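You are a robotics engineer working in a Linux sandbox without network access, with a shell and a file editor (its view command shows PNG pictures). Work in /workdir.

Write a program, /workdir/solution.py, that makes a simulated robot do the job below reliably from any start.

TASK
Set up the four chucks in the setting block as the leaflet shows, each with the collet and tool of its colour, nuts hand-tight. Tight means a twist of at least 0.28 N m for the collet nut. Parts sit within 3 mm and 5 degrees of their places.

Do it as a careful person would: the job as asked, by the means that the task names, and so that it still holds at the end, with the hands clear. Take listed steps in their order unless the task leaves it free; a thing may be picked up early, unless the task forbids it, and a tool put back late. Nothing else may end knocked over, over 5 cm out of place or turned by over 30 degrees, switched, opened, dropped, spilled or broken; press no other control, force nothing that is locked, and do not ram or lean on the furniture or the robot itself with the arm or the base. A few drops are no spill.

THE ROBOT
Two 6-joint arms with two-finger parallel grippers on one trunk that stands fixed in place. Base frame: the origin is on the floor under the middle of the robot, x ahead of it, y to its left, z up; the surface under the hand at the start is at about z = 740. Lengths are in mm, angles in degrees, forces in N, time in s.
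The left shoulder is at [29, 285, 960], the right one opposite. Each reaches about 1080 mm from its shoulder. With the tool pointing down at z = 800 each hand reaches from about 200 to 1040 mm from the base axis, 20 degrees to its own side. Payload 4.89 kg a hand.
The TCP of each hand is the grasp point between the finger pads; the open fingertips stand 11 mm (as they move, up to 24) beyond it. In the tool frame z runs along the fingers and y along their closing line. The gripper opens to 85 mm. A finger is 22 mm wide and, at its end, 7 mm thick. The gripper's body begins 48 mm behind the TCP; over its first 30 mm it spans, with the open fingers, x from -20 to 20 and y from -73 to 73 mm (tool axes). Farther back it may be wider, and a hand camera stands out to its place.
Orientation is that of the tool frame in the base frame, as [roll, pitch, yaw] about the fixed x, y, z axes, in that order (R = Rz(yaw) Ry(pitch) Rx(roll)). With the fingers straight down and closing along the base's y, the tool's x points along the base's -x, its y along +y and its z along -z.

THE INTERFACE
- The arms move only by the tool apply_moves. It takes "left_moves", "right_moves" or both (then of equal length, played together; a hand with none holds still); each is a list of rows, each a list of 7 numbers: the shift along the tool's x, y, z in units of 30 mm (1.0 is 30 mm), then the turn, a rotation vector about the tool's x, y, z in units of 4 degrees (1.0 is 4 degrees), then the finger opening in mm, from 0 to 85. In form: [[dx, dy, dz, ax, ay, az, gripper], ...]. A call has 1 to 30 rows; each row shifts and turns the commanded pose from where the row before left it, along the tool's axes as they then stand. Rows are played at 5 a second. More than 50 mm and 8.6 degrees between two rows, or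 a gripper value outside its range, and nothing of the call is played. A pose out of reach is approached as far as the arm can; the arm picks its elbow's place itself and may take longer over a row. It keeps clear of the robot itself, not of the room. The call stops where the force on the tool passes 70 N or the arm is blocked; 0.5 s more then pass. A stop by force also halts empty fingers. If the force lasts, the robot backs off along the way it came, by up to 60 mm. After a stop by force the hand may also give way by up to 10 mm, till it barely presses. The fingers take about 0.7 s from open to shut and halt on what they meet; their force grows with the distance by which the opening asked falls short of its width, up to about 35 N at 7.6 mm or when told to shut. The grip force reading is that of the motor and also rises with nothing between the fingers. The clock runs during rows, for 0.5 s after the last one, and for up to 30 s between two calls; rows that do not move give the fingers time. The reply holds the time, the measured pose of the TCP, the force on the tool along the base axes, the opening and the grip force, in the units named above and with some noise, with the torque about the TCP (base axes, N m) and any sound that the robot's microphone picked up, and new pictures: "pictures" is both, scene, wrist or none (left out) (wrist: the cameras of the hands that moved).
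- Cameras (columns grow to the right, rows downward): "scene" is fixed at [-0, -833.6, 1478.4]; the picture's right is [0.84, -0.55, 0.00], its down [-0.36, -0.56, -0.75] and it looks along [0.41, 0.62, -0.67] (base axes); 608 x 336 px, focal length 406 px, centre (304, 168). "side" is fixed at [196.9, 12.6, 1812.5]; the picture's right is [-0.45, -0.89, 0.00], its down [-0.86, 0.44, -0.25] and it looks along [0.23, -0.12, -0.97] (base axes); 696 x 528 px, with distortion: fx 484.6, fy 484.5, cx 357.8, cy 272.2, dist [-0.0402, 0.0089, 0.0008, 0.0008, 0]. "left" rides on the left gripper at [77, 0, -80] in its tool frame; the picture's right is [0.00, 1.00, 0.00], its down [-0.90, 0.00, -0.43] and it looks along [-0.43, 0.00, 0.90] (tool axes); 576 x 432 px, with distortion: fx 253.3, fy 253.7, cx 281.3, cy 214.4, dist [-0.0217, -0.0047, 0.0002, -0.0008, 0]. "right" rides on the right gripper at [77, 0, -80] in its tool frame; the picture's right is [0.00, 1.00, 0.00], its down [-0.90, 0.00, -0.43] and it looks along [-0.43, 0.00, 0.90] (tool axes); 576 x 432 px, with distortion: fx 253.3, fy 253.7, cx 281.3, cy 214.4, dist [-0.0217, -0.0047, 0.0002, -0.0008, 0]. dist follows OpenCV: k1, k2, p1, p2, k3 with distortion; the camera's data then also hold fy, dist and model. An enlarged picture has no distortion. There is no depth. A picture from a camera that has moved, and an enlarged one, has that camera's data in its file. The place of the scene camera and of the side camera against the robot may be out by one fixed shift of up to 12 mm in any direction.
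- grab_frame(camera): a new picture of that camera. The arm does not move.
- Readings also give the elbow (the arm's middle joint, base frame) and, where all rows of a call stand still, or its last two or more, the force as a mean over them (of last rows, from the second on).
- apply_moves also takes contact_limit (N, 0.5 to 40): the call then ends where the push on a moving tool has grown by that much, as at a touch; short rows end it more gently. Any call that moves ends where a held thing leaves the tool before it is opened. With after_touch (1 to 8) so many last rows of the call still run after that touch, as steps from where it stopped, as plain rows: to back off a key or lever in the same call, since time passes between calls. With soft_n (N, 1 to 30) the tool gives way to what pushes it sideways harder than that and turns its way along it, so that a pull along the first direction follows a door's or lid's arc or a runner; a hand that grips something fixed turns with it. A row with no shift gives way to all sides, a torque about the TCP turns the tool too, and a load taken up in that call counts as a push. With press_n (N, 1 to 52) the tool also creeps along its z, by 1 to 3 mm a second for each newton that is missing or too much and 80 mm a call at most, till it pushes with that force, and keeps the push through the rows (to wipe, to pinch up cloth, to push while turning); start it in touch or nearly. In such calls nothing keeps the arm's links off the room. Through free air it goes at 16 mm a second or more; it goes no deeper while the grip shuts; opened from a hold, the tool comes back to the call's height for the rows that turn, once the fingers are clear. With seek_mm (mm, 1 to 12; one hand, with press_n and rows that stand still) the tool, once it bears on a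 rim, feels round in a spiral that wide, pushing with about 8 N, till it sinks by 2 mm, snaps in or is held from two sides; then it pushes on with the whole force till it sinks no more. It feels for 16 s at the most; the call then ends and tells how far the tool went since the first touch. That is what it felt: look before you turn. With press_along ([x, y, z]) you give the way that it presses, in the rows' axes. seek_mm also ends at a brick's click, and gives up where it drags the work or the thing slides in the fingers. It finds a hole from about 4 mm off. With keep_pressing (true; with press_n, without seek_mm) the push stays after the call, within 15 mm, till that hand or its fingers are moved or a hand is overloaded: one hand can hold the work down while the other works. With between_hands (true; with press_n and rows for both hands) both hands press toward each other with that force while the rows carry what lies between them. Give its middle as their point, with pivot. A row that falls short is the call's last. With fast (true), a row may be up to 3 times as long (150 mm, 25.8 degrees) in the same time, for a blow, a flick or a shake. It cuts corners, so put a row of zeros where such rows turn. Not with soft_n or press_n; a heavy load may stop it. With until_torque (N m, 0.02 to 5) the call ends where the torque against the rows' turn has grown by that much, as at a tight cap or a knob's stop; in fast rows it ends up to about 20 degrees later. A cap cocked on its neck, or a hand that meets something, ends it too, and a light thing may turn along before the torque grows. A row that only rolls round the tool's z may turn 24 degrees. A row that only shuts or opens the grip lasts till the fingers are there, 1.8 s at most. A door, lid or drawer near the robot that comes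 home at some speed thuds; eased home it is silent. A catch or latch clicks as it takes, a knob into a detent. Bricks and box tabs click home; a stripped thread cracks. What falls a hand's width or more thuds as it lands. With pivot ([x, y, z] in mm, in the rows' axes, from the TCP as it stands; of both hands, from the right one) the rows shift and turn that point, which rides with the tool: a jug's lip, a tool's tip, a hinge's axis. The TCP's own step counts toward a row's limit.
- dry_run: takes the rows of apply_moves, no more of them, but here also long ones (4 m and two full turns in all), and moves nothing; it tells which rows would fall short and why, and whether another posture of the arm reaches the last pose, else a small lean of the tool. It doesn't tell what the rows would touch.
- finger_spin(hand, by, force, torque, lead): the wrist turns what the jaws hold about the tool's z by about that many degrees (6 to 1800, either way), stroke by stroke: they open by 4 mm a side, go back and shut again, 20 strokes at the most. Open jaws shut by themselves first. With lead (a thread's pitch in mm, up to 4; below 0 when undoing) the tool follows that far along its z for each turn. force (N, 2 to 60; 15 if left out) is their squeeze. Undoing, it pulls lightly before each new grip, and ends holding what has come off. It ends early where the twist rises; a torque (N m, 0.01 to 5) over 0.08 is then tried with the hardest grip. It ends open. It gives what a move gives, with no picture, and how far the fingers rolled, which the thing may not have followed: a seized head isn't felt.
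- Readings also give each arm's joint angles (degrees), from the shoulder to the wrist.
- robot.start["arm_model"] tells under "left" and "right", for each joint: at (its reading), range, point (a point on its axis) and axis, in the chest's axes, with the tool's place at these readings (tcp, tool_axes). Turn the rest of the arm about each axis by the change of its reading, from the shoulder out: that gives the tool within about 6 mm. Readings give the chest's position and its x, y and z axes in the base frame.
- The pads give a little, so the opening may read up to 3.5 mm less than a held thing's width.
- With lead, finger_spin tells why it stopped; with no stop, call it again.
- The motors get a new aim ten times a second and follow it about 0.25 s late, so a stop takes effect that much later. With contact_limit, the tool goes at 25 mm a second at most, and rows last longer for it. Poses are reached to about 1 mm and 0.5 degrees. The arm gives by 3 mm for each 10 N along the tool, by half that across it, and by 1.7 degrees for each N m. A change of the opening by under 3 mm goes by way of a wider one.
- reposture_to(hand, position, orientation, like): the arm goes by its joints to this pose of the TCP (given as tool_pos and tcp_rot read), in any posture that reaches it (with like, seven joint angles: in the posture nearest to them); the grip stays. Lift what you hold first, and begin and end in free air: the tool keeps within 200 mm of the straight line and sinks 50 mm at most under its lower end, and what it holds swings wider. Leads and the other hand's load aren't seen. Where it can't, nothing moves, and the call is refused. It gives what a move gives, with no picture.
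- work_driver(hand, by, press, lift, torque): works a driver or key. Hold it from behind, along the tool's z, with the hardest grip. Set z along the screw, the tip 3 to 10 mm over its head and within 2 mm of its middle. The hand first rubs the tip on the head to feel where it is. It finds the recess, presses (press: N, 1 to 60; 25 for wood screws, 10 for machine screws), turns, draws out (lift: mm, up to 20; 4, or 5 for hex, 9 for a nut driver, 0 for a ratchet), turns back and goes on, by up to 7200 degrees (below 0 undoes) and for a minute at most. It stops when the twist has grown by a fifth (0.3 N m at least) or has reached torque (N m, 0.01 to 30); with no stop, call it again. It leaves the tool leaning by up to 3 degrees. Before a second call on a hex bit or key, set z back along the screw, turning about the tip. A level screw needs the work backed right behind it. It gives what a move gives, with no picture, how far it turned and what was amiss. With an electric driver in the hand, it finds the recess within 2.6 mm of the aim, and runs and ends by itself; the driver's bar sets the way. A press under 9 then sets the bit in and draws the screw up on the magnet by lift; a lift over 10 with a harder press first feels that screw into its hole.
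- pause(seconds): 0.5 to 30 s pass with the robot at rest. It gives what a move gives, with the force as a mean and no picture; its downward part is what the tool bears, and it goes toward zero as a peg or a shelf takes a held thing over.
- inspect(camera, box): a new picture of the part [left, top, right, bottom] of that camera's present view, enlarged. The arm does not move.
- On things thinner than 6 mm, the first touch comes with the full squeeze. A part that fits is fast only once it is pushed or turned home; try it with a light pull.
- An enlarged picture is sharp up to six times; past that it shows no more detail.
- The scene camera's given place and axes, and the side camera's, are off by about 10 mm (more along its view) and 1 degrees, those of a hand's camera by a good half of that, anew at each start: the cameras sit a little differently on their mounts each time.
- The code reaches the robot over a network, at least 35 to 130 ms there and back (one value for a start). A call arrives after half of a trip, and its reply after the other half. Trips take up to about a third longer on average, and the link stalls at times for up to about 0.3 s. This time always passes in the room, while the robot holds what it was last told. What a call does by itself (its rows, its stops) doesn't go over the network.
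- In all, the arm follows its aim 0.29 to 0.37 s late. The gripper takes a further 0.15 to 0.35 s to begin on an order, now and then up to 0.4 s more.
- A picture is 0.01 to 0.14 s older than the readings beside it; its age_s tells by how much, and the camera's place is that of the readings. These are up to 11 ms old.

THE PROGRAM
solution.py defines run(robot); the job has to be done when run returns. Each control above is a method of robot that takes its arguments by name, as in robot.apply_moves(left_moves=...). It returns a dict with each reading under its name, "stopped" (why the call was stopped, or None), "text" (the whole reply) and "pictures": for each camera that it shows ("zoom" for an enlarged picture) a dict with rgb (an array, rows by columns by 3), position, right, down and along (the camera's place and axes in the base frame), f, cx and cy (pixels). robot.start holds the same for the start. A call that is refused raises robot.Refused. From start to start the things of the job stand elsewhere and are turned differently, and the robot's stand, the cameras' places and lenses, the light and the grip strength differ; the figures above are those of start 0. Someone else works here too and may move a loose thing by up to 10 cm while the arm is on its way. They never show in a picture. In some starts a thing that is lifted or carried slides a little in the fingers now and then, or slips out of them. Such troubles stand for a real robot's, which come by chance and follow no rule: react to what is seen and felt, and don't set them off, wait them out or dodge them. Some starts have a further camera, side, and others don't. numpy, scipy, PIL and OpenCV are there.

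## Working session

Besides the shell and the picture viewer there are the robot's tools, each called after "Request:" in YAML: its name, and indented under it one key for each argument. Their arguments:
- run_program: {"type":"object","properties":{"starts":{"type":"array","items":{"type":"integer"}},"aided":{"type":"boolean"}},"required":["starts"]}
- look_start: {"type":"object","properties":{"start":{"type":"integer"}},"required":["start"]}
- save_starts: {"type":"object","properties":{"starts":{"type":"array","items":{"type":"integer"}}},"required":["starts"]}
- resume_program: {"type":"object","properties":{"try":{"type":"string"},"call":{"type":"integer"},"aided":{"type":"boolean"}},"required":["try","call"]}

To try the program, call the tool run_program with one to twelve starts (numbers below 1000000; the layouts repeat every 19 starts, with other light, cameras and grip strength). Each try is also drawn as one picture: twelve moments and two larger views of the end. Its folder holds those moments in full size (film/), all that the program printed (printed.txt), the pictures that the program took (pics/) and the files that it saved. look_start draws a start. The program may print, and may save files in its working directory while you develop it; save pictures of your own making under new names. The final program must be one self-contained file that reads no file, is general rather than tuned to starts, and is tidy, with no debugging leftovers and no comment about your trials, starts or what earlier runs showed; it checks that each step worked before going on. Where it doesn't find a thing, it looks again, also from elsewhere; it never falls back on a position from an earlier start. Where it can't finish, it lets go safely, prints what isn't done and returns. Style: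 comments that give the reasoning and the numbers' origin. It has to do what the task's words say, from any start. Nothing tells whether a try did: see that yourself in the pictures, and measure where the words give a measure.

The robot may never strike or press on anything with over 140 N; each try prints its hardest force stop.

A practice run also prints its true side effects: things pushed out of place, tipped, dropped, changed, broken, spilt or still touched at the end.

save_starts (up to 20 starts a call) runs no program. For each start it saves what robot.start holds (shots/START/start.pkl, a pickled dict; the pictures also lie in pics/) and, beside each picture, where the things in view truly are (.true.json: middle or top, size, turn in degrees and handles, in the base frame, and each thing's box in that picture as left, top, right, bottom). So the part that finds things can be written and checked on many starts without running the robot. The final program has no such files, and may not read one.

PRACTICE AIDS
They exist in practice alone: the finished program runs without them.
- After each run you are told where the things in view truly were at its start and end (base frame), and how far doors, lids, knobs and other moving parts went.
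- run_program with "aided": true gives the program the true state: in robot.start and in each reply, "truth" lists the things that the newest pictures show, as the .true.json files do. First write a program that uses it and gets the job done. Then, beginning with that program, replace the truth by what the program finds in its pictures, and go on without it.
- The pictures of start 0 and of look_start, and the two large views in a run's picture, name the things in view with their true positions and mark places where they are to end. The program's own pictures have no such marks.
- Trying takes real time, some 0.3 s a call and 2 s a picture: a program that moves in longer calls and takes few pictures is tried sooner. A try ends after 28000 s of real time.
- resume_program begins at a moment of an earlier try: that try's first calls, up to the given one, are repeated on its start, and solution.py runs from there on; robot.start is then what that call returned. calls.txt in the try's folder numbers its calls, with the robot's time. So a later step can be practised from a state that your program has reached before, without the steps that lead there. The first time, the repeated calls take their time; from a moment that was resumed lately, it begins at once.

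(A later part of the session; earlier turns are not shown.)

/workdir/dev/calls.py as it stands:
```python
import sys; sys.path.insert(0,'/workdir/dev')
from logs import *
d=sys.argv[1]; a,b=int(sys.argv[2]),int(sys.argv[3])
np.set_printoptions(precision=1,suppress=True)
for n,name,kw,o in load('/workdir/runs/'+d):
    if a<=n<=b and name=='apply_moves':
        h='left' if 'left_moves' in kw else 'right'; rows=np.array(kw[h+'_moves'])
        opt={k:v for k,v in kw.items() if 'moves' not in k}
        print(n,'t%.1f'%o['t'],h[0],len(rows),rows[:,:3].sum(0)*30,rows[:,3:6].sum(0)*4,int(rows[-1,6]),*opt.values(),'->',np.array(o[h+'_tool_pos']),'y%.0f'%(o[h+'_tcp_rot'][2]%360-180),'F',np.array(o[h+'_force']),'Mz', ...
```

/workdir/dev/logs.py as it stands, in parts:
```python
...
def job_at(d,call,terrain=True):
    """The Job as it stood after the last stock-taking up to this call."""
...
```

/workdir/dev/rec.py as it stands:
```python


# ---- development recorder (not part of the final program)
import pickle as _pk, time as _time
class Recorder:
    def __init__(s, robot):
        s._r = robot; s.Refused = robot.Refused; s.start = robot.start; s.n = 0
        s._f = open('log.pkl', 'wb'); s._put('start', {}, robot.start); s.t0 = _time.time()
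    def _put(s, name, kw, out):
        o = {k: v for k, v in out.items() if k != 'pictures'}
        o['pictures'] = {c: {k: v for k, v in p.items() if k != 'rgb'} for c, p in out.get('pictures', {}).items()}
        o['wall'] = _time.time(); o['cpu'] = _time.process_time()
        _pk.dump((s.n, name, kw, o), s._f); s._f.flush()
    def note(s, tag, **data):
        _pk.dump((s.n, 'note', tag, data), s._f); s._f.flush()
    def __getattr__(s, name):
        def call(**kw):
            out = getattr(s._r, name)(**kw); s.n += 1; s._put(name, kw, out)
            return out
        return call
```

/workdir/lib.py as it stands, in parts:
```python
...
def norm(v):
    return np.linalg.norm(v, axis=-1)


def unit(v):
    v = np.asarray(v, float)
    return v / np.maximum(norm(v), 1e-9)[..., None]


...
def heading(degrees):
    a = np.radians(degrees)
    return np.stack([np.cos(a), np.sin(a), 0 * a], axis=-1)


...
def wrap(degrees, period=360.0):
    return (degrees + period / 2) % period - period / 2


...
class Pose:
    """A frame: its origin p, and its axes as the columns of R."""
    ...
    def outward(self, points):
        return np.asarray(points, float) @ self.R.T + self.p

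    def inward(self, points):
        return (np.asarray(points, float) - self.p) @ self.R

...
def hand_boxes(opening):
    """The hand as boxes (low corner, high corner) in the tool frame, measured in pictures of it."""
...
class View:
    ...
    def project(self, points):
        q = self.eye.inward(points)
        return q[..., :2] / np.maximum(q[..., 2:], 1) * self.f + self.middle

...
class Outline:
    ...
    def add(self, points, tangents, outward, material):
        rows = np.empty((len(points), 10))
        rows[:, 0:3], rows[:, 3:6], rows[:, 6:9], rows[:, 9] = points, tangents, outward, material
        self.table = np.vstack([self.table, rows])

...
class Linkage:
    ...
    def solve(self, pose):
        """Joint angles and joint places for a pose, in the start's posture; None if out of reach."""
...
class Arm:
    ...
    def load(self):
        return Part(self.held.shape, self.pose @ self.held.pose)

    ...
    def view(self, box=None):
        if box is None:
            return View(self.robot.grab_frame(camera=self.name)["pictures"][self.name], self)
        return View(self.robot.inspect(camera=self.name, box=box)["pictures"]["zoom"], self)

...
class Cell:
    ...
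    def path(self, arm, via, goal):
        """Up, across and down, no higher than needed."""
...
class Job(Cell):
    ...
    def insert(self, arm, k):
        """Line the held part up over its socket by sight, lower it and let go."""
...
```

```bash
cd /workdir && python3 dev/calls.py 015_start243 1312 1318 | cut -c1-150; python3 dev/calls.py 015_start243 1399 1404 | cut -c1-150; cat > /tmp/a.py <<'E'
import sys; sys.path.insert(0,'/workdir/dev')
from logs import *
from lib import *
r,j=job_at('015_start243',1316); o=r.replies[1316]
print(o['text'])
a=r.arms['right']; a.reply=o; print(a.linkage.solve(a.pose))
E
python3 /tmp/a.py; ls runs/015_start243/film
```

```text
1313 t1668.9 r 12 [-38.5 -14.   54.3] [  3.1  10.9 -74.5] 85 -> [ 374.5 -368.9  837.8] y4 F [0.1 0.8 0.4] Mz 0.0 o 85.0 0.0  
1315 t1670.5 r 4 [-21.5  -1.6  -3.8] [ 0.  -0.  -0.2] 35 -> [ 396.4 -369.4  837.3] y4 F [-0.6  0.9 -0.1] Mz 0.0 o 35.3 0.1  
1316 t1673.5 r 14 [-11.8   0.   67.1] [0. 0. 0.] 35 5 -> [ 395.7 -368.3  790.5] y4 F [-0.5 -0.1  0.2] Mz 0.02 o 35.3 0.0 stopped in row 12 (right hand
1317 t1675.2 r 5 [ 12.1  -0.  -68.9] [0. 0. 0.] 35 -> [ 394.9 -369.   861. ] y4 F [-0.7  0.3  0.3] Mz 0.05 o 35.3 0.2  
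1400 t1752.7 r 12 [-38.8 -14.   54.3] [  3.   10.9 -74.5] 85 -> [ 375.  -369.4  837.9] y4 F [0.  0.5 0.2] Mz 0.0 o 84.9 0.0  
1402 t1755.0 r 4 [-21.4  -1.2  -3.8] [ 0.1 -0.  -0.2] 35 -> [ 396.  -368.6  837.8] y4 F [-0.8  0.6 -0.2] Mz -0.01 o 35.6 0.0  
1403 t1757.7 r 14 [-11.9   0.   67.6] [0. 0. 0.] 35 5 -> [ 396.6 -368.8  797.2] y4 F [-0.2 -0.3  0. ] Mz 0.02 o 35.6 0.0 stopped in row 11 (right hand
1404 t1759.4 r 5 [ 12.1  -0.  -68.9] [0. 0. 0.] 35 -> [ 395.1 -368.1  866.7] y4 F [ 0.1 -0.5 -0.5] Mz -0.02 o 35.6 0.0  
t: 1673.5
left_tool_pos: [316.3, 14.6, 1109.3]
left_tcp_rot: [-179.9, 31.3, 125.3]
left_force: [0.3, -1.0, -0.6]
left_moment: [-0.01, -0.02, -0.02]
left_opening: 84.9
left_grasp_force: 0.0
left_joint angles: [36.5, -19.1, 0.0, 123.2, 134.1, 80.5, -15.7]
left_elbow: [-59.6, 499.2, 1360.2]
right_tool_pos: [395.7, -368.3, 790.5]
right_tcp_rot: [179.9, -10.0, -175.9]
right_force: [-0.5, -0.1, 0.2]
right_moment: [0.0, 0.0, 0.02]
right_opening: 35.3
right_grasp_force: 0.0
right_joint angles: [-12.3, 7.6, 0.0, 141.3, 139.3, 92.7, -16.2]
right_elbow: [115.6, -425.9, 1382.1]
right joints allow a turn about the tool's z of: [190.0, -150.0]
chest position: [0.0, -0.1, 960.0]
chest axes: [[1.0, 0.0, 0.0], [0.0, 1.0, 0.0001], [0.0, -0.0001, 1.0]]
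stopped in row 12 (right hand): the force on the tool changed by as much as was asked; the commanded pose now lies on the row's line, as far along as the tool got
(array([-12.35,   7.69, 141.25, 139.31,  92.72, -16.23]), array([[  59.83, -420.02,  960.  ],
       [  89.44, -285.21,  960.  ],
       [ 116.83, -425.34, 1381.18],
       [ 314.36, -468.65, 1045.31],
       [ 341.53, -344.66, 1045.41],
       [ 420.53, -366.77,  930.19]]))
00_0s.png
01_49s.png
02_87s.png
03_181s.png
04_296s.png
05_475s.png
06_656s.png
07_897s.png
08_1106s.png
09_1364s.png
10_1592s.png
11_1907s.png
```

```bash
cd /workdir && cat > /tmp/a.py <<'E'
import sys; sys.path.insert(0,'/workdir/dev')
from logs import *
from lib import *
import glob,os
c=[]
for d in sorted(glob.glob('/workdir/runs/015_*'))[:6]:
    r,j=job_at(os.path.basename(d),200,False)
    for n,(h,cam,p,rep) in r.shots.items():
        o=r.arms['left' if h=='right' else 'right']; o.reply=rep; H=o.pose
        E=Pose(p['position'],np.array([p['right'],p['down'],p['along']]).T); q=E.inward(H.outward([[0,0,-60],[0,0,-160],[-60,0,-100],[60,0,-100]]))
        px=q[:,:2]/q[:,2:]*p['f']+[p['cx'],p['cy']]
        if (q[:,2]>50).all() and ((px>0)&(px<[576,432])).all(): c.append((abs(unit(E.p-H.outward([0,0,-100]))@H.R[:,1]),p['f']/q[0,2],r,n,H,o.opening))
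c.sort(key=lambda x:-x[0]); print(len(c),[(round(x[0],2),round(x[1],2)) for x in c[:10]])
ims=[]
for _,_,r,n,H,op in c[:40:20]:
    v=r.view(n); im=cv2.resize((255*(v.rgb[...,::-1]/255.)**.5).astype('u1'),None,fx=1.3,fy=1.3)
    for lo,hi in hand_boxes(op)[-2:]:
        for y in(lo[1],hi[1]):
            P=v.project(H.outward([[lo[0],y,lo[2]],[hi[0],y,lo[2]],[hi[0],y,hi[2]],[lo[0],y,hi[2]]]))*1.3
            cv2.polylines(im,[P.round().astype('i4')],True,(255,0,255),1)
    ims.append(im)
cv2.imwrite('/workdir/v/p.png',np.hstack(ims))
E
python3 /tmp/a.py
```

```text
0 []Traceback (most recent call last):
  File "/tmp/a.py", line 22, in <module>
    cv2.imwrite('/workdir/v/p.png',np.hstack(ims))
                                   ~~~~~~~~~^^^^^
    return _nx.concatenate(arrs, 1, dtype=dtype, casting=casting)
           ~~~~~~~~~~~~~~~^^^^^^^^^^^^^^^^^^^^^^^^^^^^^^^^^^^^^^^
ValueError: need at least one array to concatenate
```

```bash
cd /workdir && cat > /tmp/a.py <<'E'
import sys; sys.path.insert(0,'/workdir/dev')
from logs import *
from lib import *
import glob,os
ims=[]
for d in ['014_start226','014_start224','015_start243']:
    L=load('/workdir/runs/'+d); p=L[0][3]['pictures']['scene']; o=[x[3] for x in L if x[1]=='apply_moves'][-1]
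    im=cv2.imread(sorted(glob.glob('/workdir/runs/'+d+'/film/*'))[-1]); s=im.shape[1]/(2*p['cx'])
    E=Pose(p['position'],np.array([p['right'],p['down'],p['along']]).T)
    pr=lambda P:(lambda q:(q[:,:2]/q[:,2:]*p['f']+[p['cx'],p['cy']])*s)(E.inward(P))
    for h in('right','left'):
        H=Pose(o[h+'_tool_pos'],Rotation.from_euler('xyz',o[h+'_tcp_rot'],degrees=True).as_matrix())
        c=pr(H.outward([[0,0,-90]]))[0]; k=p['f']*s/E.inward(H.p)[2]
        if not(0<c[0]<im.shape[1] and 0<c[1]<im.shape[0]): continue
        m=1.5/k; A=np.array([[m,0,220-m*c[0]],[0,m,220-m*c[1]]]); z=cv2.warpAffine((255*(im/255.)**.5).astype('u1'),A,(440,440),flags=cv2.INTER_CUBIC)
        for zz in(-90,-142):
            cv2.polylines(z,[(pr(H.outward(42*heading(np.arange(0,360,10))+Z*zz))*m+A[:,2]).round().astype('i4')],True,(255,0,255),1)
        ims.append(z)
cv2.imwrite('/workdir/v/p.png',np.hstack(ims[:3]))
E
python3 /tmp/a.py
```

```text
(no output)
```

View /workdir/v/p.png

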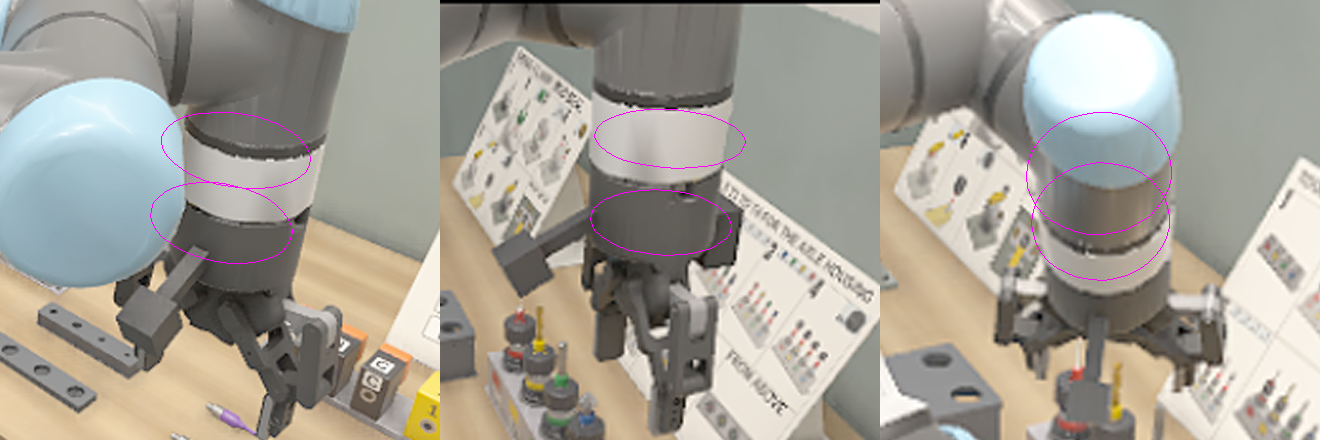

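```bash
cd /workdir && cat > /tmp/a.py <<'E'
import sys; sys.path.insert(0,'/workdir/dev')
from logs import *
from lib import *
import glob,os
ims=[]
for d in sorted(glob.glob('/workdir/runs/01[345]_*')):
  try: L=load(d)
  except Exception: continue
  p=L[0][3]['pictures']['scene']; M=[x[3] for x in L if x[1]=='apply_moves']; T=np.array([m['t'] for m in M])
  for f in sorted(glob.glob(d+'/film/*')):
    t=float(f.split('_')[-1][:-5]); i=np.searchsorted(T,t-.5)-1; k=min(np.searchsorted(T,t+.5),len(M)-1)
    if i<0: continue
    E=Pose(p['position'],np.array([p['right'],p['down'],p['along']]).T)
    for h in('right','left'):
        o=M[k]
        if norm(np.array(M[i][h+'_tool_pos'])-o[h+'_tool_pos'])>3 or abs(wrap(M[i][h+'_tcp_rot'][2]-o[h+'_tcp_rot'][2]))>3: continue
        H=Pose(o[h+'_tool_pos'],Rotation.from_euler('xyz',o[h+'_tcp_rot'],degrees=True).as_matrix())
        q=E.inward(H.outward([0,0,-90])); c=q[:2]/q[2]*p['f']+[p['cx'],p['cy']]
        if not(20<c[0]<2*p['cx']-20 and 20<c[1]<2*p['cy']-20): continue
        ims.append((unit(H.inward(E.p)+Z*90),p['f']/q[2],f,H,E,p))
out=[]
for want in(-X,Y,-Y):
  seen=set()
  for e,k,f,H,E,p in sorted(ims,key=lambda x:-(x[0]@want)-x[1]*.3):
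    if f.split('/')[3] in seen or len(seen)>=2: continue
    seen.add(f.split('/')[3])
    im=cv2.imread(f); s=im.shape[1]/(2*p['cx']); pr=lambda P:(lambda q:(q[:,:2]/q[:,2:]*p['f']+[p['cx'],p['cy']])*s)(E.inward(P))
    c=pr(H.outward([[0,0,-70]]))[0]; m=1.5/k/s; A=np.array([[m,0,190-m*c[0]],[0,m,170-m*c[1]]]); z=cv2.warpAffine((255*(im/255.)**.5).astype('u1'),A,(380,340),flags=cv2.INTER_CUBIC)
    cv2.polylines(z,[(pr(H.outward([[0,0,0],[0,0,-90],[-54,0,-90]]))*m+A[:,2]).round().astype('i4')],False,(255,0,255),1)
    out.append(z); print(e,k)
cv2.imwrite('/workdir/v/p.png',np.vstack([np.hstack(out[::2]),np.hstack(out[1::2])]))
E
python3 /tmp/a.py
```

```text
[-0.69 -0.02 -0.72] 0.6575736176157586
[-0.76 -0.65  0.07] 0.3498327586963111
[-0.51  0.8  -0.31] 0.6778898005511377
[-0.41  0.64 -0.64] 0.7163345167780857
[ 0.14 -0.91 -0.4 ] 0.3227093124799953
[ 0.15 -0.81 -0.57] 0.5588403249960332
```

View /workdir/v/p.png

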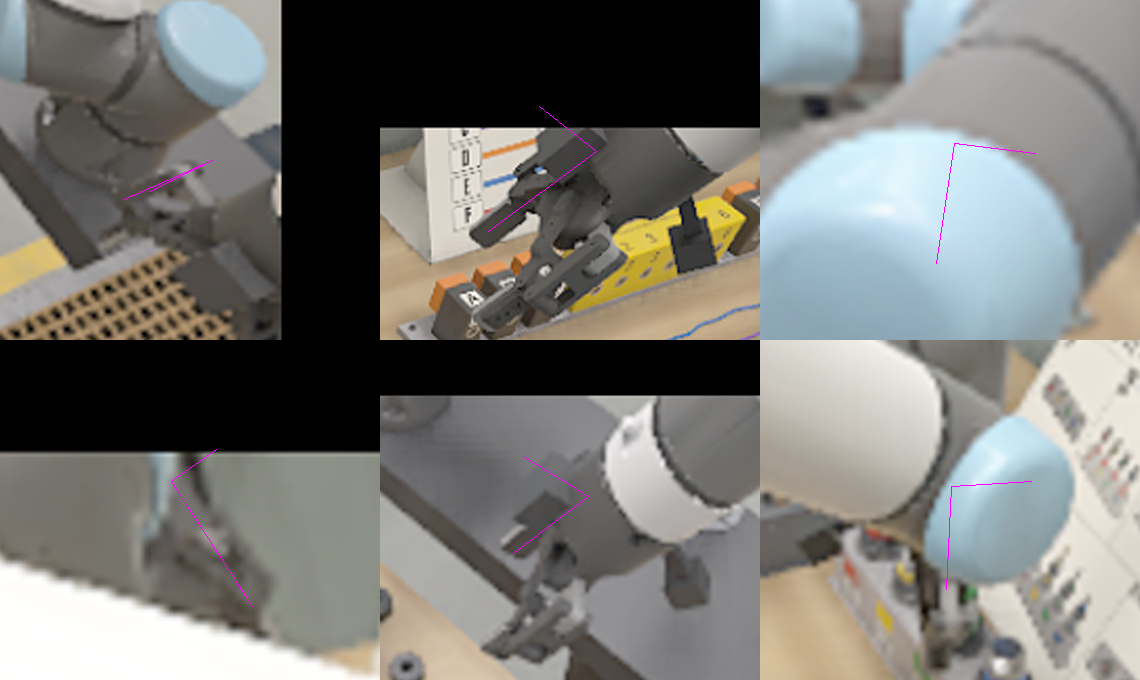

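```bash
cd /workdir && wc -l src/*.py && cat build.sh && cat src/10_base.py src/20_view.py
```

```text
   111 src/10_base.py
   150 src/20_view.py
    41 src/25_colour.py
   112 src/30_fit.py
   123 src/35_shapes.py
    96 src/40_block.py
   181 src/42_search.py
   118 src/44_terrain.py
   231 src/50_arm.py
   238 src/60_cell.py
   201 src/70_plan.py
   438 src/80_job.py
  2040 total
#!/bin/bash
# usage: build.sh [experiment.py]  -> lib.py (the program) and solution.py
cd /workdir; cat src/*.py > lib.py
if [ -n "$1" ]; then cat lib.py dev/rec.py "$@" > solution.py; else cp lib.py solution.py; fi
python3 -c "import ast;ast.parse(open('solution.py').read())"
from contextlib import suppress
from copy import copy
from functools import cache, cached_property
from itertools import chain, product
from operator import itemgetter

import cv2
import numpy as np
from scipy import ndimage
from scipy.optimize import least_squares
from scipy.spatial.transform import Rotation

TABLE = 740.0                       # height of the bench, from the task
X, Y, Z = np.eye(3)
DOWN = np.diag([-1.0, 1.0, -1.0])   # tool axes with the fingers straight down
COLOURS = ("red", "yellow", "green", "blue")    # T1 to T4 on the leaflet
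KINDS = ("chuck", "collet", "nut", "tool")      # in the leaflet's order


class Trouble(Exception):
    """A step did not work as meant; the caller looks again and retries."""


def cheapest(options):
    """Tuples that begin with a cost, in order and without the impossible ones."""
    return sorted((option for option in options if option[0] < np.inf), key=itemgetter(0))


def best_first(finds):
    """Tuples that begin with a score, in order."""
    return sorted(finds, key=itemgetter(0), reverse=True)


# ---------------------------------------------------------------- geometry

def norm(v):
    return np.linalg.norm(v, axis=-1)


def unit(v):
    v = np.asarray(v, float)
    return v / np.maximum(norm(v), 1e-9)[..., None]


def turn(vector):
    """Rotation matrix of a rotation vector given in degrees."""
    return Rotation.from_rotvec(vector, degrees=True).as_matrix()


def turn_vector(matrix):
    return Rotation.from_matrix(matrix).as_rotvec(degrees=True)


def angle(a, b):
    return float(np.degrees(np.arctan2(norm(np.cross(a, b)), np.dot(a, b))))


def swing(a, b):
    """The smallest rotation that takes direction a to direction b."""
    across = np.cross(a, b)
    return turn((unit(across) if norm(across) > 1e-9 else X) * angle(a, b))


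def heading(degrees):
    a = np.radians(degrees)
    return np.stack([np.cos(a), np.sin(a), 0 * a], axis=-1)


def bearing(v):
    return float(np.degrees(np.arctan2(v[1], v[0])))


def wrap(degrees, period=360.0):
    return (degrees + period / 2) % period - period / 2


def ramp(value, zero, one):
    """A soft threshold: 0 at `zero`, 1 at `one`."""
    return np.clip((value - zero) / (one - zero), 0, 1)


class Pose:
    """A frame: its origin p, and its axes as the columns of R."""

    def __init__(self, p=(0, 0, 0), R=np.eye(3)):
        self.p, self.R = np.array(p, float), np.array(R, float)

    def __matmul__(self, other):
        return Pose(self.p + self.R @ other.p, self.R @ other.R)

    @property
    def axis(self):
        return self.R[:, 2]

    def inverse(self):
        return Pose(-self.p @ self.R, self.R.T)

    def outward(self, points):
        return np.asarray(points, float) @ self.R.T + self.p

    def inward(self, points):
        return (np.asarray(points, float) - self.p) @ self.R

    def shifted(self, by):
        return Pose(self.p + by, self.R)

    def at_height(self, z):
        return Pose([self.p[0], self.p[1], z], self.R)

    def turned(self, matrix, about):
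        return Pose(about + matrix @ (self.p - about), matrix @ self.R)


# ---------------------------------------------------------------- the gripper's shape

def fingertip(opening):
    """How far the fingertips stand beyond the TCP.

    They swing on 57.5 mm links, which gives the stated 11 mm when open and 24 mm when shut.
    """
    return np.sqrt(57.5 ** 2 - (opening / 2 - 5.5) ** 2) - 33.0


def hand_boxes(opening):
    """The hand as boxes (low corner, high corner) in the tool frame, measured in pictures of it."""
    y, tip = opening / 2, fingertip(opening)
    finger = [((-11, y, tip - 38), (11, y + 7.5, tip)),                 # pad
              ((-9, y + 7.5, tip - 42), (9, y + 15, tip - 5)),          # its back
              ((-20, y, -60), (20, y + 16, tip - 40)),                  # inner link
              ((-14, y + 16, -85), (14, max(y + 34, 60), tip - 43))]    # outer link
    mirrored = [((a[0], -b[1], a[2]), (b[0], -a[1], b[2])) for a, b in finger]
    body = [((-20, -68, -100), (20, 68, -55)),
            ((-42, -48, -230), (42, 48, -62)),
            ((40, -26, -130), (108, 26, -62))]                          # the camera and its bracket
    return np.array(finger + mirrored + body, float)


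@cache
def hand_points(opening):
    """Points on the hand's surface, denser on the fingers."""
    points = []
    for low, high in hand_boxes(opening):
        counts = np.ceil((high - low) / (7.5 if high[2] > 0 else 16)).astype(int)
        grid = np.indices(counts + 1).reshape(3, -1).T / counts
        points.append(low + (high - low) * grid[(grid % 1 == 0).any(axis=1)])
    return np.vstack(points)


class Boxes:
    """A solid made of boxes that share one frame."""

    def __init__(self, pose, boxes):
        self.pose, self.boxes = pose, np.array(boxes, float)

    def gap(self, points):
        p = self.pose.inward(points)[..., None, :]
        return norm(np.maximum(np.maximum(self.boxes[:, 0] - p, p - self.boxes[:, 1]), 0)).min(axis=-1)

    def hides(self, eye, points):
        eye = self.pose.inward(eye)
        sight = (self.pose.inward(points) - eye)[:, None] + 1e-9
        a, b = (self.boxes[:, 0] - eye) / sight, (self.boxes[:, 1] - eye) / sight
        enter, leave = np.minimum(a, b).max(axis=2), np.maximum(a, b).min(axis=2)
        return ((enter < leave) & (enter < 1) & (leave > 0)).any(axis=1)


# ---------------------------------------------------------------- pictures

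MOUNT = Pose([77, 0, -80], turn(Y * -25.4) @ turn(Z * 90))      # a hand camera, as stated


class View:
    """A hand camera's picture, free of distortion, with the pose it was taken from."""

    def __init__(self, picture, arm):
        self.arm, self.opening, self.screens, self.source = arm, arm.opening, [], None
        self.f, self.middle = picture["f"], np.array([picture["cx"], picture["cy"]])
        rgb = np.ascontiguousarray(picture["rgb"], np.uint8)
        if "dist" in picture:
            ideal = np.array([[self.f, 0, self.middle[0]], [0, self.f, self.middle[1]], [0, 0, 1]])
            lens = ideal.copy()
            lens[1, 1] = picture["fy"]
            rgb = cv2.undistort(rgb, lens, np.array(picture["dist"], float), None, ideal)
        self.size = np.array(rgb.shape[1::-1])
        self.rgb = cv2.GaussianBlur(rgb, (0, 0), 0.7)
        # The picture's axes are finer than the tool's angles. Its place can be 1 mm off the
        # tool's reading, and it is that reading which the arm is steered by.
        axes = np.array([picture[k] for k in ("right", "down", "along")], float).T
        self.reading = Pose(arm.read("tool_pos"), Rotation.from_matrix(axes).as_matrix() @ MOUNT.R.T)

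    @property
    def hand(self):
        return self.reading.shifted(self.arm.bias)

    @property
    def eye(self):
        return self.hand @ self.arm.mount

    @cached_property
    def looks(self):
        return self.source.looks if self.source else materials(self)

    def shows(self, material):
        return self.looks[..., material] & self.looks[..., IN_SIGHT]

    def project(self, points):
        q = self.eye.inward(points)
        return q[..., :2] / np.maximum(q[..., 2:], 1) * self.f + self.middle

    def on_level(self, pixels, z):
        """Where the rays through these pixels meet the height z."""
        eye = self.eye
        flat = (np.asarray(pixels, float) - self.middle) / self.f
        ray = flat @ eye.R[:, :2].T + eye.axis
        return eye.p + ray * (z - eye.p[2]) / np.minimum(ray[..., 2:], -1e-3)

    def frames(self, pixels, margin=3):
        return ((pixels > margin) & (pixels < self.size - 1 - margin)).all(axis=-1)

    def sees(self, points):
        """Whether the points are in the picture, behind neither the fingers nor a screen."""
        seen = self.frames(self.project(points))
        for screen in [Boxes(self.hand, hand_boxes(self.opening)[:-2] + [[-0.8], [0.8]])] + self.screens:
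            seen &= ~screen.hides(self.eye.p, points)
        return seen

    def behind(self, screens):
        """The same view, knowing of further things that stand in the way."""
        view = copy(self)
        view.screens, view.source = self.screens + screens, self
        return view

    def open_mask(self, margin=3.0):
        """1 where the picture shows the room and 0 where it shows the hand."""
        mask = np.pad(np.ones(self.size[::-1] - 4, np.float32), 2)
        corners = np.indices((2, 2, 2)).reshape(3, -1).T
        for low, high in hand_boxes(self.opening)[:-2]:
            box = np.where(corners, high + margin, low - margin)
            fill_hull(mask, self.project(self.hand.outward(box)), 0)
        return mask


def tones(rgb):
    """In logarithms, exposure and colour cast only add constants; the 10 tames dark grain."""
    return np.log(rgb + np.float32(10))


def fill_hull(image, pixels, value):
    hull = cv2.convexHull(np.round(np.clip(pixels, -4000, 4000) * 8).astype(np.int32))
    cv2.fillConvexPoly(image, hull, value, shift=3)


def sample(image, pixels, border=cv2.BORDER_REPLICATE):
    """The image's values on a two-dimensional array of pixel positions."""
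    return np.float32(cv2.remap(image, np.float32(pixels), None, cv2.INTER_LINEAR, borderMode=border))


def level_grid(low, high, step, z):
    x, y = np.meshgrid(np.arange(low[0], high[0], step), np.arange(low[1], high[1], step),
                       indexing="ij")
    return np.dstack([x, y, np.full(x.shape, z, float)])
```

```bash
cd /workdir && cat src/50_arm.py src/60_cell.py
```

```text
# ---------------------------------------------------------------- the arms

def lean_and_yaw(R):
    """Split tool axes into a lean (rotation vector) and a yaw from straight down."""
    lean = swing(-Z, R[:, 2])
    return turn_vector(lean), bearing((lean.T @ R @ DOWN)[:, 0])


def tool_axes(yaw, lean=(0, 0, 0)):
    return turn(np.array(lean, float)) @ turn(Z * yaw) @ DOWN


def look_pose(target, distance, yaw, slope, off_axis=0.0):
    """The tool's pose when its camera sees the target `slope` degrees below the horizontal.

    The fingers hide all from 11 degrees beyond the optical axis on, so the target is put
    `off_axis` degrees to the other side of it.
    """
    R = turn(Z * yaw) @ turn(Y * (slope - off_axis - 64.6)) @ DOWN
    sight = turn(Z * yaw) @ turn(Y * slope) @ X
    return Pose(target - distance * sight - R @ MOUNT.p, R)


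def steps(start, waypoints, mm=45.0, degrees=8.2):
    """Poses along straight pieces through the waypoints, no farther apart than a row may go."""
    poses = []
    for end in waypoints:
        twist = turn_vector(start.R.T @ end.R)
        n = int(max(1, np.ceil(norm(end.p - start.p) / mm), np.ceil(norm(twist) / degrees)))
        poses += [Pose(start.p + (end.p - start.p) * k / n, start.R @ turn(twist * k / n))
                  for k in range(1, n + 1)]
        start = end
    return poses


class Linkage:
    """An arm's joints, to judge reach and the wrist's room before anything moves."""

    def __init__(self, model, chest):
        live = [k for k, (low, high) in enumerate(model["range"]) if high > low]
        self.home = np.array(model["at"])[live]
        self.limits = np.array(model["range"])[live]
        self.points = chest.outward(model["point"])[live]
        self.axes = unit(np.array(model["axis"])[live] @ chest.R.T)
        self.tool = chest @ Pose(model["tcp"], np.array(model["tool_axes"]).T)

    def forward(self, joints):
        frame, points, axes = Pose(), [], []
        turns = turn(self.axes * (joints - self.home)[:, None])
        for point, axis, R in zip(self.points, self.axes, turns):
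            points.append(frame.outward(point))
            axes.append(frame.R @ axis)
            frame = frame @ Pose(point - R @ point, R)
        return frame @ self.tool, np.array(points), np.array(axes)

    def solve(self, pose):
        """Joint angles and joint places for a pose, in the start's posture; None if out of reach."""
        base = self.points[0]
        wrist = self.tool.inward(self.points[4])
        swung = wrap(bearing(pose.outward(wrist * Z) - base) - bearing(self.tool.p - base))
        yawed = lean_and_yaw(pose.R)[1] - lean_and_yaw(self.tool.R)[1]
        joints = self.home.copy()
        joints[0] += swung * self.axes[0, 2]
        joints[5] += wrap(yawed - swung) * self.axes[5, 2]
        for _ in range(25):
            tool, points, axes = self.forward(joints)
            # A radian is weighed as 300 mm, about the length of the hand.
            miss = np.r_[pose.p - tool.p, 300 * np.radians(turn_vector(pose.R @ tool.R.T))]
            if norm(miss) < 0.5:
                joints[5] = wrap(joints[5])
                spare = np.minimum(joints - self.limits[:, 0], self.limits[:, 1] - joints)
                # A nearly straight elbow follows badly, hence the 20 degrees.
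                return (joints, points) if spare.min() > 3 and joints[2] > 20 else None
            jacobian = np.hstack([np.cross(axes, tool.p - points), 300 * axes]).T
            step = np.degrees(np.linalg.solve(jacobian.T @ jacobian + 25 * np.eye(6), jacobian.T @ miss))
            joints += step * min(1, 25 / abs(step).max())
        return None

    def yaw(self, pose):
        """The pose's yaw, counted so that going from one to another never crosses the wrist's stop."""
        yaw = lean_and_yaw(pose.R)[1]
        solved = self.solve(pose)
        near = bearing(pose.p - self.points[0])
        if solved:
            near = lean_and_yaw(self.tool.R)[1] + (solved[0] - self.home)[[0, 5]] @ self.axes[[0, 5], 2]
        return near + wrap(yaw - near)


class Arm:
    """One arm: its readings, its commanded pose, its camera and what it holds."""

    def __init__(self, robot, name):
        self.robot, self.name, self.reply = robot, name, robot.start
        self.side = 1 if name == "left" else -1
        chest = Pose(robot.start["chest position"], np.array(robot.start["chest axes"]).T)
        self.linkage = Linkage(robot.start["arm_model"][name], chest)
        self.mount = MOUNT              # the camera's true seat, found by calibration
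        self.bias = np.zeros(3)         # from this arm's readings to the frame common to both
        self.wood = np.zeros(2)         # the bench's hue in this camera
        self.aim, self.doubt = self.pose, 1.0       # the commanded pose and its variance
        self.grip = 85
        self.held = None                # a Part whose pose is given in the tool frame

    def read(self, what):
        return np.array(self.reply[f"{self.name}_{what}"], float)

    @property
    def pose(self):
        R = Rotation.from_euler("xyz", self.read("tcp_rot"), degrees=True).as_matrix()
        return Pose(self.read("tool_pos") + self.bias, R)

    @property
    def opening(self):
        return float(self.read("opening"))

    @property
    def load(self):
        return Part(self.held.shape, self.pose @ self.held.pose)

    @property
    def body(self):
        """Points on the hand and on what it holds, in the tool frame."""
        points = hand_points(round(max(self.opening, self.grip)))
        return np.vstack([points, self.held.surface]) if self.held else points

    def rows(self, poses):
        rows, last = [], self.aim
        for pose in poses:
            step = last.inverse() @ pose
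            rows.append(np.r_[step.p / 30, turn_vector(step.R) / 4, self.grip].round(5).tolist())
            last = pose
        return {f"{self.name}_moves": rows}

    def play(self, poses, **options):
        """Run through the poses, one a row; returns why the arm stopped early, or None."""
        for first in range(0, len(poses), 30):
            batch = poses[first:first + 30]
            self.reply = self.robot.apply_moves(**self.rows(batch), **options)
            way, pose = norm(batch[-1].p - self.aim.p), self.pose
            self.aim = batch[-1]
            stopped = self.reply["stopped"]
            if not stopped and "press_n" not in options and norm(pose.p - self.aim.p) > 8:
                stopped = "fell short"
            if "row's line" in (stopped or ""):
                self.aim, self.doubt = self.aim.at_height(pose.p[2]), max(self.doubt, 0.5)
            elif stopped or "press_n" in options:
                self.aim, self.doubt = pose, 4.0
            elif way > 30 and not options:
                # Rows add to the commanded pose, which each long move misses anew by about 0.9 mm
                # and 0.2 degrees. A far greater miss means that the robot has reset that pose.
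                if norm(pose.p - self.aim.p) > 4 or norm(turn_vector(pose.R @ self.aim.R.T)) > 0.6:
                    self.doubt = 4.0
                gain = self.doubt / (self.doubt + 0.9 ** 2)
                self.doubt = self.doubt * (1 - gain) + 0.01
                self.aim = Pose(self.aim.p + gain * (pose.p - self.aim.p),
                                turn(gain * turn_vector(pose.R @ self.aim.R.T)) @ self.aim.R)
            if self.held and ("left the tool" in (stopped or "") or self.opening < 2):
                lost, self.held = self.held, None
                raise Trouble(f"the {lost.shape.name} slipped out of the fingers")
            if stopped:
                return stopped
        return None

    def move(self, goal, mm=40.0, **options):
        return self.play(steps(self.aim, [goal], mm) + [goal], **options)

    def feel_to(self, z, limit, mm=5.0):
        """Go straight down until the tool reads this height; returns whether it touched first."""
        goal = self.aim.shifted(Z * (z - self.pose.p[2]))
        return bool(self.play(steps(self.aim, [goal], mm), contact_limit=limit))

    def settle(self, goal, within):
        """Bring the reading itself to the goal: short moves hardly change the arm's small miss."""
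        for _ in range(4):
            pose = self.pose
            if norm((goal.p - pose.p) * (1, 1, 0.4)) < within and norm(turn_vector(goal.R @ pose.R.T)) < 0.6:
                return
            if self.move(Pose(self.aim.p + goal.p - pose.p, goal.R), mm=8):
                raise Trouble("the hand met something")

        self.grip = min(round(opening), 85)
        return self.play([self.aim] * 2)

    def let_go(self, opening):
        self.held = None
        self.set_grip(opening)

    def rolled(self, degrees, step, sink=0.0):
        """Poses that turn the upright hand about its own axis, anticlockwise seen from above."""
        n = int(np.ceil(abs(degrees) / step)) or 1
        return [self.aim @ Pose(Z * sink * k / n, turn(Z * -degrees * k / n)) for k in range(1, n + 1)]

    def route(self, a, via, b):
        """Poses from a by way of a point to b, turning the way that the wrist's stop allows."""
        leans = lean_and_yaw(a.R)[0], lean_and_yaw(b.R)[0]
        yaws = self.linkage.yaw(a), self.linkage.yaw(b)
        twist = np.hypot(yaws[1] - yaws[0], norm(leans[1] - leans[0]))
        legs = norm(np.array([via - a.p, b.p - via])[:, :2]) + 1
        first, second = 1 + (legs * max(1 / 36, twist / 7.8 / legs.sum())).astype(int)
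        points = np.vstack([np.linspace(a.p, via, first, endpoint=False), np.linspace(via, b.p, second + 1)])
        return [Pose(p, tool_axes(yaws[0] * (1 - t) + yaws[1] * t, leans[0] * (1 - t) + leans[1] * t))
                for p, t in zip(points, np.linspace(0, 1, len(points)))]

    def objection(self, poses):
        """Why the arm could not run through the poses; empty if it could."""
        try:
            reply = self.robot.dry_run(**self.rows(poses[::-1 - len(poses) // 30][::-1]))
        except self.robot.Refused as refusal:
            return str(refusal)
        return "" if "every row is in reach" in reply else reply["text"]

    def view(self, box=None):
        if box is None:
            return View(self.robot.grab_frame(camera=self.name)["pictures"][self.name], self)
        return View(self.robot.inspect(camera=self.name, box=box)["pictures"]["zoom"], self)

    def close_view(self, points, margin):
        """An enlarged picture that takes in the points, with `margin` mm around them."""
        lens = self.robot.start["pictures"][self.name]
        size = np.array(lens["rgb"].shape[1::-1])
        q = (self.pose @ self.mount).inward(np.atleast_2d(points))
        depth = np.maximum(q[:, 2:], 30)
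        pixels = q[:, :2] / depth * lens["f"] + (lens["cx"], lens["cy"])
        low = (pixels - margin * lens["f"] / depth).min(axis=0)
        high = (pixels + margin * lens["f"] / depth).max(axis=0)
        half = size / 2 * np.clip(((high - low) / size).max(), 1 / 6, 0.9)    # sharp up to six times
        middle = np.clip((low + high) / 2, half, size - half)
        return self.view(np.r_[middle - half, middle + half].round().astype(int).tolist())


# ---------------------------------------------------------------- moving about and looking around

class Cell:
    """Both arms and all that is known of the bench."""

    def __init__(self, robot):
        self.arms = [Arm(robot, "right"), Arm(robot, "left")]
        self.block = self.terrain = None
        self.loose = []                         # parts seen on the bench
        self.stacks = [[] for _ in COLOURS]     # parts fitted in each socket, lowest first
        self.surveys = 0
        self.lookalikes = []                    # what proved to be no part when seen from near by

    def other(self, arm):
        return self.arms[arm is self.arms[0]]

    @property
    def fitted(self):
        return [part for stack in self.stacks for part in stack]

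    def clearance(self, points, parts, most=30.0):
        low, high = points.min(axis=0) - 90 - most, points.max(axis=0) + 90 + most
        near = [part for part in parts if ((part.mark > low) & (part.mark < high)).all()]
        return min(most, self.terrain.gap(points).min(), *(part.gap(points, most).min() for part in near))

    def skyline(self):
        if self.terrain:
            return self.terrain.skyline(self.fitted + self.loose)
        if not self.block:
            return lambda points: TABLE + 270       # nothing on the bench is taller than a leaflet
        # Unsurveyed, a standing chuck may be anywhere, and a leaflet anywhere behind the block.
        return lambda points: TABLE + np.clip(2.5 * (self.block.pose.inward(points)[:, 0] - 35), 120, 270)

    def safe_heights(self, arm, poses):
        sky, body = self.skyline(), arm.body
        return np.array([pose.p[2] + 14 + (sky(pose.outward(body)) - pose.outward(body)[:, 2]).max()
                         for pose in poses])

    def paths(self, arm, goal, via=None):
        """Ways to a goal: by the given point, then straight, then bowed out from the arm's base."""
        middle = (arm.aim.p + goal.p) / 2
        bowed = middle + 120 * unit((middle - arm.linkage.points[0]) * (1, 1, 0))
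        return (self.path(arm, point, goal) for point in (via, middle, bowed) if point is not None)

    def path(self, arm, via, goal):
        """Up, across and down, no higher than needed."""
        route = arm.route(arm.aim, via, goal)
        z = np.maximum(ndimage.maximum_filter1d(self.safe_heights(arm, route), 3),
                       [pose.p[2] for pose in route])
        z = np.minimum(np.maximum.accumulate(z), np.maximum.accumulate(z[::-1])[::-1])
        route = [pose.at_height(height) for pose, height in zip(route, z)]
        # The arm follows late and would cut the two corners, so it gets a row to catch up at each.
        corners = route[:1] * (z[0] > arm.aim.p[2] + 1).item(), route[-1:] * (z[-1] > goal.p[2] + 1).item()
        return steps(arm.aim, corners[0] * 2 + route[1:] + corners[1] + [goal] * 2)

    def travel(self, arm, goal, onward=None, via=None, insist=True):
        """Go to the goal if it, and the way onward from there, are in reach; returns whether so.

        With `insist`, the other arm has to make way.
        """
        beyond = steps(goal, [onward]) if onward else []
        for path in self.paths(arm, goal, via):
            objection = arm.objection(path + beyond)
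            if insist and "other arm" in objection:
                self.park(self.other(arm))
                objection, insist = arm.objection(path + beyond), False
            if not objection:
                if arm.play(path):
                    raise Trouble(f"the {arm.name} arm was stopped on its way")
                return True
        return False

    def reach_any(self, arm, goals, insist=True):
        """Go to the first of the goals that the arm can reach; returns whether there was one."""
        for goal in goals:
            if norm(goal.p - arm.aim.p) < 4 and norm(turn_vector(goal.R @ arm.aim.R.T)) < 1:
                return True
            if (arm.linkage.solve(goal) and self.safe_heights(arm, [goal])[0] <= goal.p[2]
                    and self.travel(arm, goal, insist=insist)):
                return True
        return False

    def park(self, arm):
        """Out to the arm's own side, above everything on the bench."""
        for path in self.paths(arm, Pose([400, arm.side * 600, 1120], DOWN)):
            if not arm.objection(path):
                arm.play(path)
                return

    def look_at(self, arm, target, distance, yaw, slope, off_axis=0.0):
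        """Point the camera at the target, leaning toward or from the arm's base if reach demands."""
        pose = look_pose(target, distance, yaw, slope, off_axis)
        hinge = unit(np.cross(target - arm.linkage.points[0], Z))
        return self.reach_any(arm, (pose.turned(turn(hinge * lean), target)
                                    for lean in (0, 10, -10, 20, -20, 30, -30)))

    def stand_by(self, arm):
        """Watch the block from aside. At 35 degrees to its row, no chuck hides the next."""
        target = self.block.pose.outward(Z * 70)
        stations = (470, 55, 33), (400, 55, 36), (560, 57, 33), (520, 62, 42), (560, 75, 45)
        return self.reach_any(arm, (look_pose(target, distance, -arm.side * yaw, slope)
                                    for distance, yaw, slope in stations), insist=False)

    def find_block(self):
        for arm in self.arms:
            self.park(self.other(arm))
            for x, y in product((620, 460, 820), (100, 380, -150)):
                target = np.array([x, arm.side * y, Block.TOP])
                # A hint from afar is followed by a look from near by; only the block matches over 0.68.
                for distance, enough in ((480, 0.45), (340, 0.68)):
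                    if not self.look_at(arm, target, distance, 0, 82, 12):
                        break
                    score, pose = Block.spot(arm.view())
                    if score < enough:
                        break
                    target = pose.p
                else:
                    self.block = Block(pose)
                    return
        raise Trouble("the setting block is nowhere to be seen")

    def block_views(self, arm):
        """Views of the block from all round, which tell a camera's shift from its turn."""
        views, middle = [], self.block.pose.outward(Y * arm.side * Block.PITCH)
        for distance, yaw, slope in ((300, 90, 70), (240, 45, 55), (300, 0, 85), (200, 0, 62),
                                     (240, -45, 55), (300, -90, 70)):
            if self.look_at(arm, middle, distance, yaw * arm.side, slope):
                views.append(arm.close_view([middle - Y * 40, middle + Y * 40], 38))
        if self.stand_by(arm):
            views.append(arm.close_view([self.block.socket(0), self.block.socket(3)], 30))
        return views

    def bench_views(self, arm):
        """Overlapping views of the arm's half of the bench, enlarged about twice to show collars."""
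        stations = ((-190, 80, 0, 87), (-190, 250, 0, 87), (-190, 420, 0, 87), (40, 180, 0, 62), (40, 400, 0, 62),
                    (20, 420, 90, 87), (20, 250, 90, 87), (20, 80, 90, 87))
        # Each further survey looks from somewhere else, in case that something was hidden.
        views, aside = [], 35 * heading(137 * self.surveys) * (self.surveys > 0)
        for x, y, yaw, slope in stations:
            target = self.block.pose.outward([x, arm.side * y, TABLE - Block.TOP]) + aside
            if self.look_at(arm, target, 400, yaw * arm.side, slope, 13):
                views += [arm.view([left, 10, left + 336, 262]) for left in (10, 220)]
        return views

    def get_bearings(self):
        """Find the block, calibrate both cameras on it and take stock of the parts."""
        self.block = self.terrain = None
        self.find_block()
        bench, block = [], []
        for arm in self.arms:
            bench += self.bench_views(arm)
            block += self.block_views(arm)
        if len(block) < 8 or calibrate(self.block, block) < 0.6:
            raise Trouble("the views of the block do not agree")
        ground = self.block.pose.outward(level_grid((-260, -450), (0, 450), 15, TABLE - Block.TOP))
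        for arm in self.arms:
            arm.wood = wood_hue([view for view in bench if view.arm is arm], ground.reshape(-1, 3))
        self.take_stock(bench)

    def survey(self):
        views = []
        self.surveys += 1
        for arm in sorted(self.arms, key=lambda arm: arm.aim.p[2]):
            self.rise(arm)
            views += self.bench_views(arm)
            self.stand_by(arm)
        self.take_stock(views)

    def rise(self, arm):
        """Lift the empty hand clear of everything; its next move opens it wide, to free the view."""
        rise = self.safe_heights(arm, [arm.aim])[0] - arm.aim.p[2]
        if arm.grip < 85:       # it may be round a part that is not on record, so it backs off gently
            clear = arm.aim.shifted(Z * 36)
            arm.play(steps(arm.aim, [clear], mm=12) + steps(clear, [arm.aim.shifted(Z * max(rise, 70))], mm=25))
        elif rise > 0:
            arm.move(arm.aim.shifted(Z * rise), mm=25)
        arm.grip = 85

    def on_bench(self, points):
        x, y, _ = self.block.pose.inward(points).T
        return (abs(x) < 310) & (abs(y) < 640)

    def take_stock(self, views):
        """Find every part that is not fitted yet, and map what else stands about."""
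        wanted = CHUCKS + COLLETS + TOOLS + [NUT] * 4
        for part in self.fitted:
            wanted.remove(part.shape)
        self.loose = []
        around = [view.behind(self.fitted + [self.block]) for view in views]
        # Parts on the bench score 0.45 and more, nuts 0.7.
        for score, part in best_first((score - 0.2 * (shape is NUT), Part(shape, pose))
                                      for shape in dict.fromkeys(wanted)
                                      for score, pose in search(shape, around, self.on_bench)):
            taken = self.loose + self.fitted + [other for other in self.lookalikes if other.shape is part.shape]
            if score > 0.42 and part.shape in wanted and all(
                    thing.gap(part.mark[None])[0] > 2 for thing in taken + [self.block]):
                wanted.remove(part.shape)
                self.loose.append(part)
        self.terrain = Terrain(self.block, views, self.loose + self.fitted)
        for shape in wanted:
            if self.hunt(shape, views):
                self.terrain = Terrain(self.block, views, self.loose + self.fitted)

    def hunt(self, shape, views):
        """Look for a part that does not rest on the bench: it may lean, or lie on or in something."""
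        views = [view.behind(self.loose + self.fitted) for view in views]
        marks = sightings(shape, views, self.on_bench)[:4 if shape.colour else 10]
        marks += [self.block.socket(k) + Z * (shape.seat + shape.mark_height + 5)
                  for k, stack in enumerate(self.stacks) if len(stack) == KINDS.index(shape.kind)]
        finds = [orient(shape, mark, near) for mark in marks if (near := nearest_views(views, mark, 3))]
        for score, pose in best_first(finds)[:3]:
            part = Part(shape, pose)
            if score > 0.25 and self.examine(part):
                self.loose.append(part)
                return True
        return False

    def screens(self, part):
        return [self.block] + [other for other in self.loose + self.fitted if other is not part]

    def examine(self, part):
        """Settle a part's pose from three near views; returns whether it is that part at all."""
        shape, views = part.shape, []
        extent = max(shape.mark_height, shape.length - shape.mark_height, shape.radius)
        arms = sorted(self.arms, key=lambda arm: norm(part.mark - arm.linkage.points[0]))
        for arm, yaw in product(arms, (-70, 0, 70, 125, -125)):
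            if len(views) < 3 and any(self.look_at(arm, part.mark, distance, yaw * arm.side, 60)
                                      for distance in (250, 340)):
                views.append(arm.close_view(part.mark, extent + 18).behind(self.screens(part)))
        if not views:
            return False
        pose, _ = refine(shape, part.pose, views, (4, 3, 2, 1, 1))
        score, pose = best_first([(likeness(shape, pose, views) + 0.02, pose), orient(shape, part.mark, views)])[0]
        pose, share = refine(shape, pose, views, (1, 1))
        part.pose = right_way_round(pose, views) if shape is NUT else pose
        return share > 0.5 and score > 0.4
```

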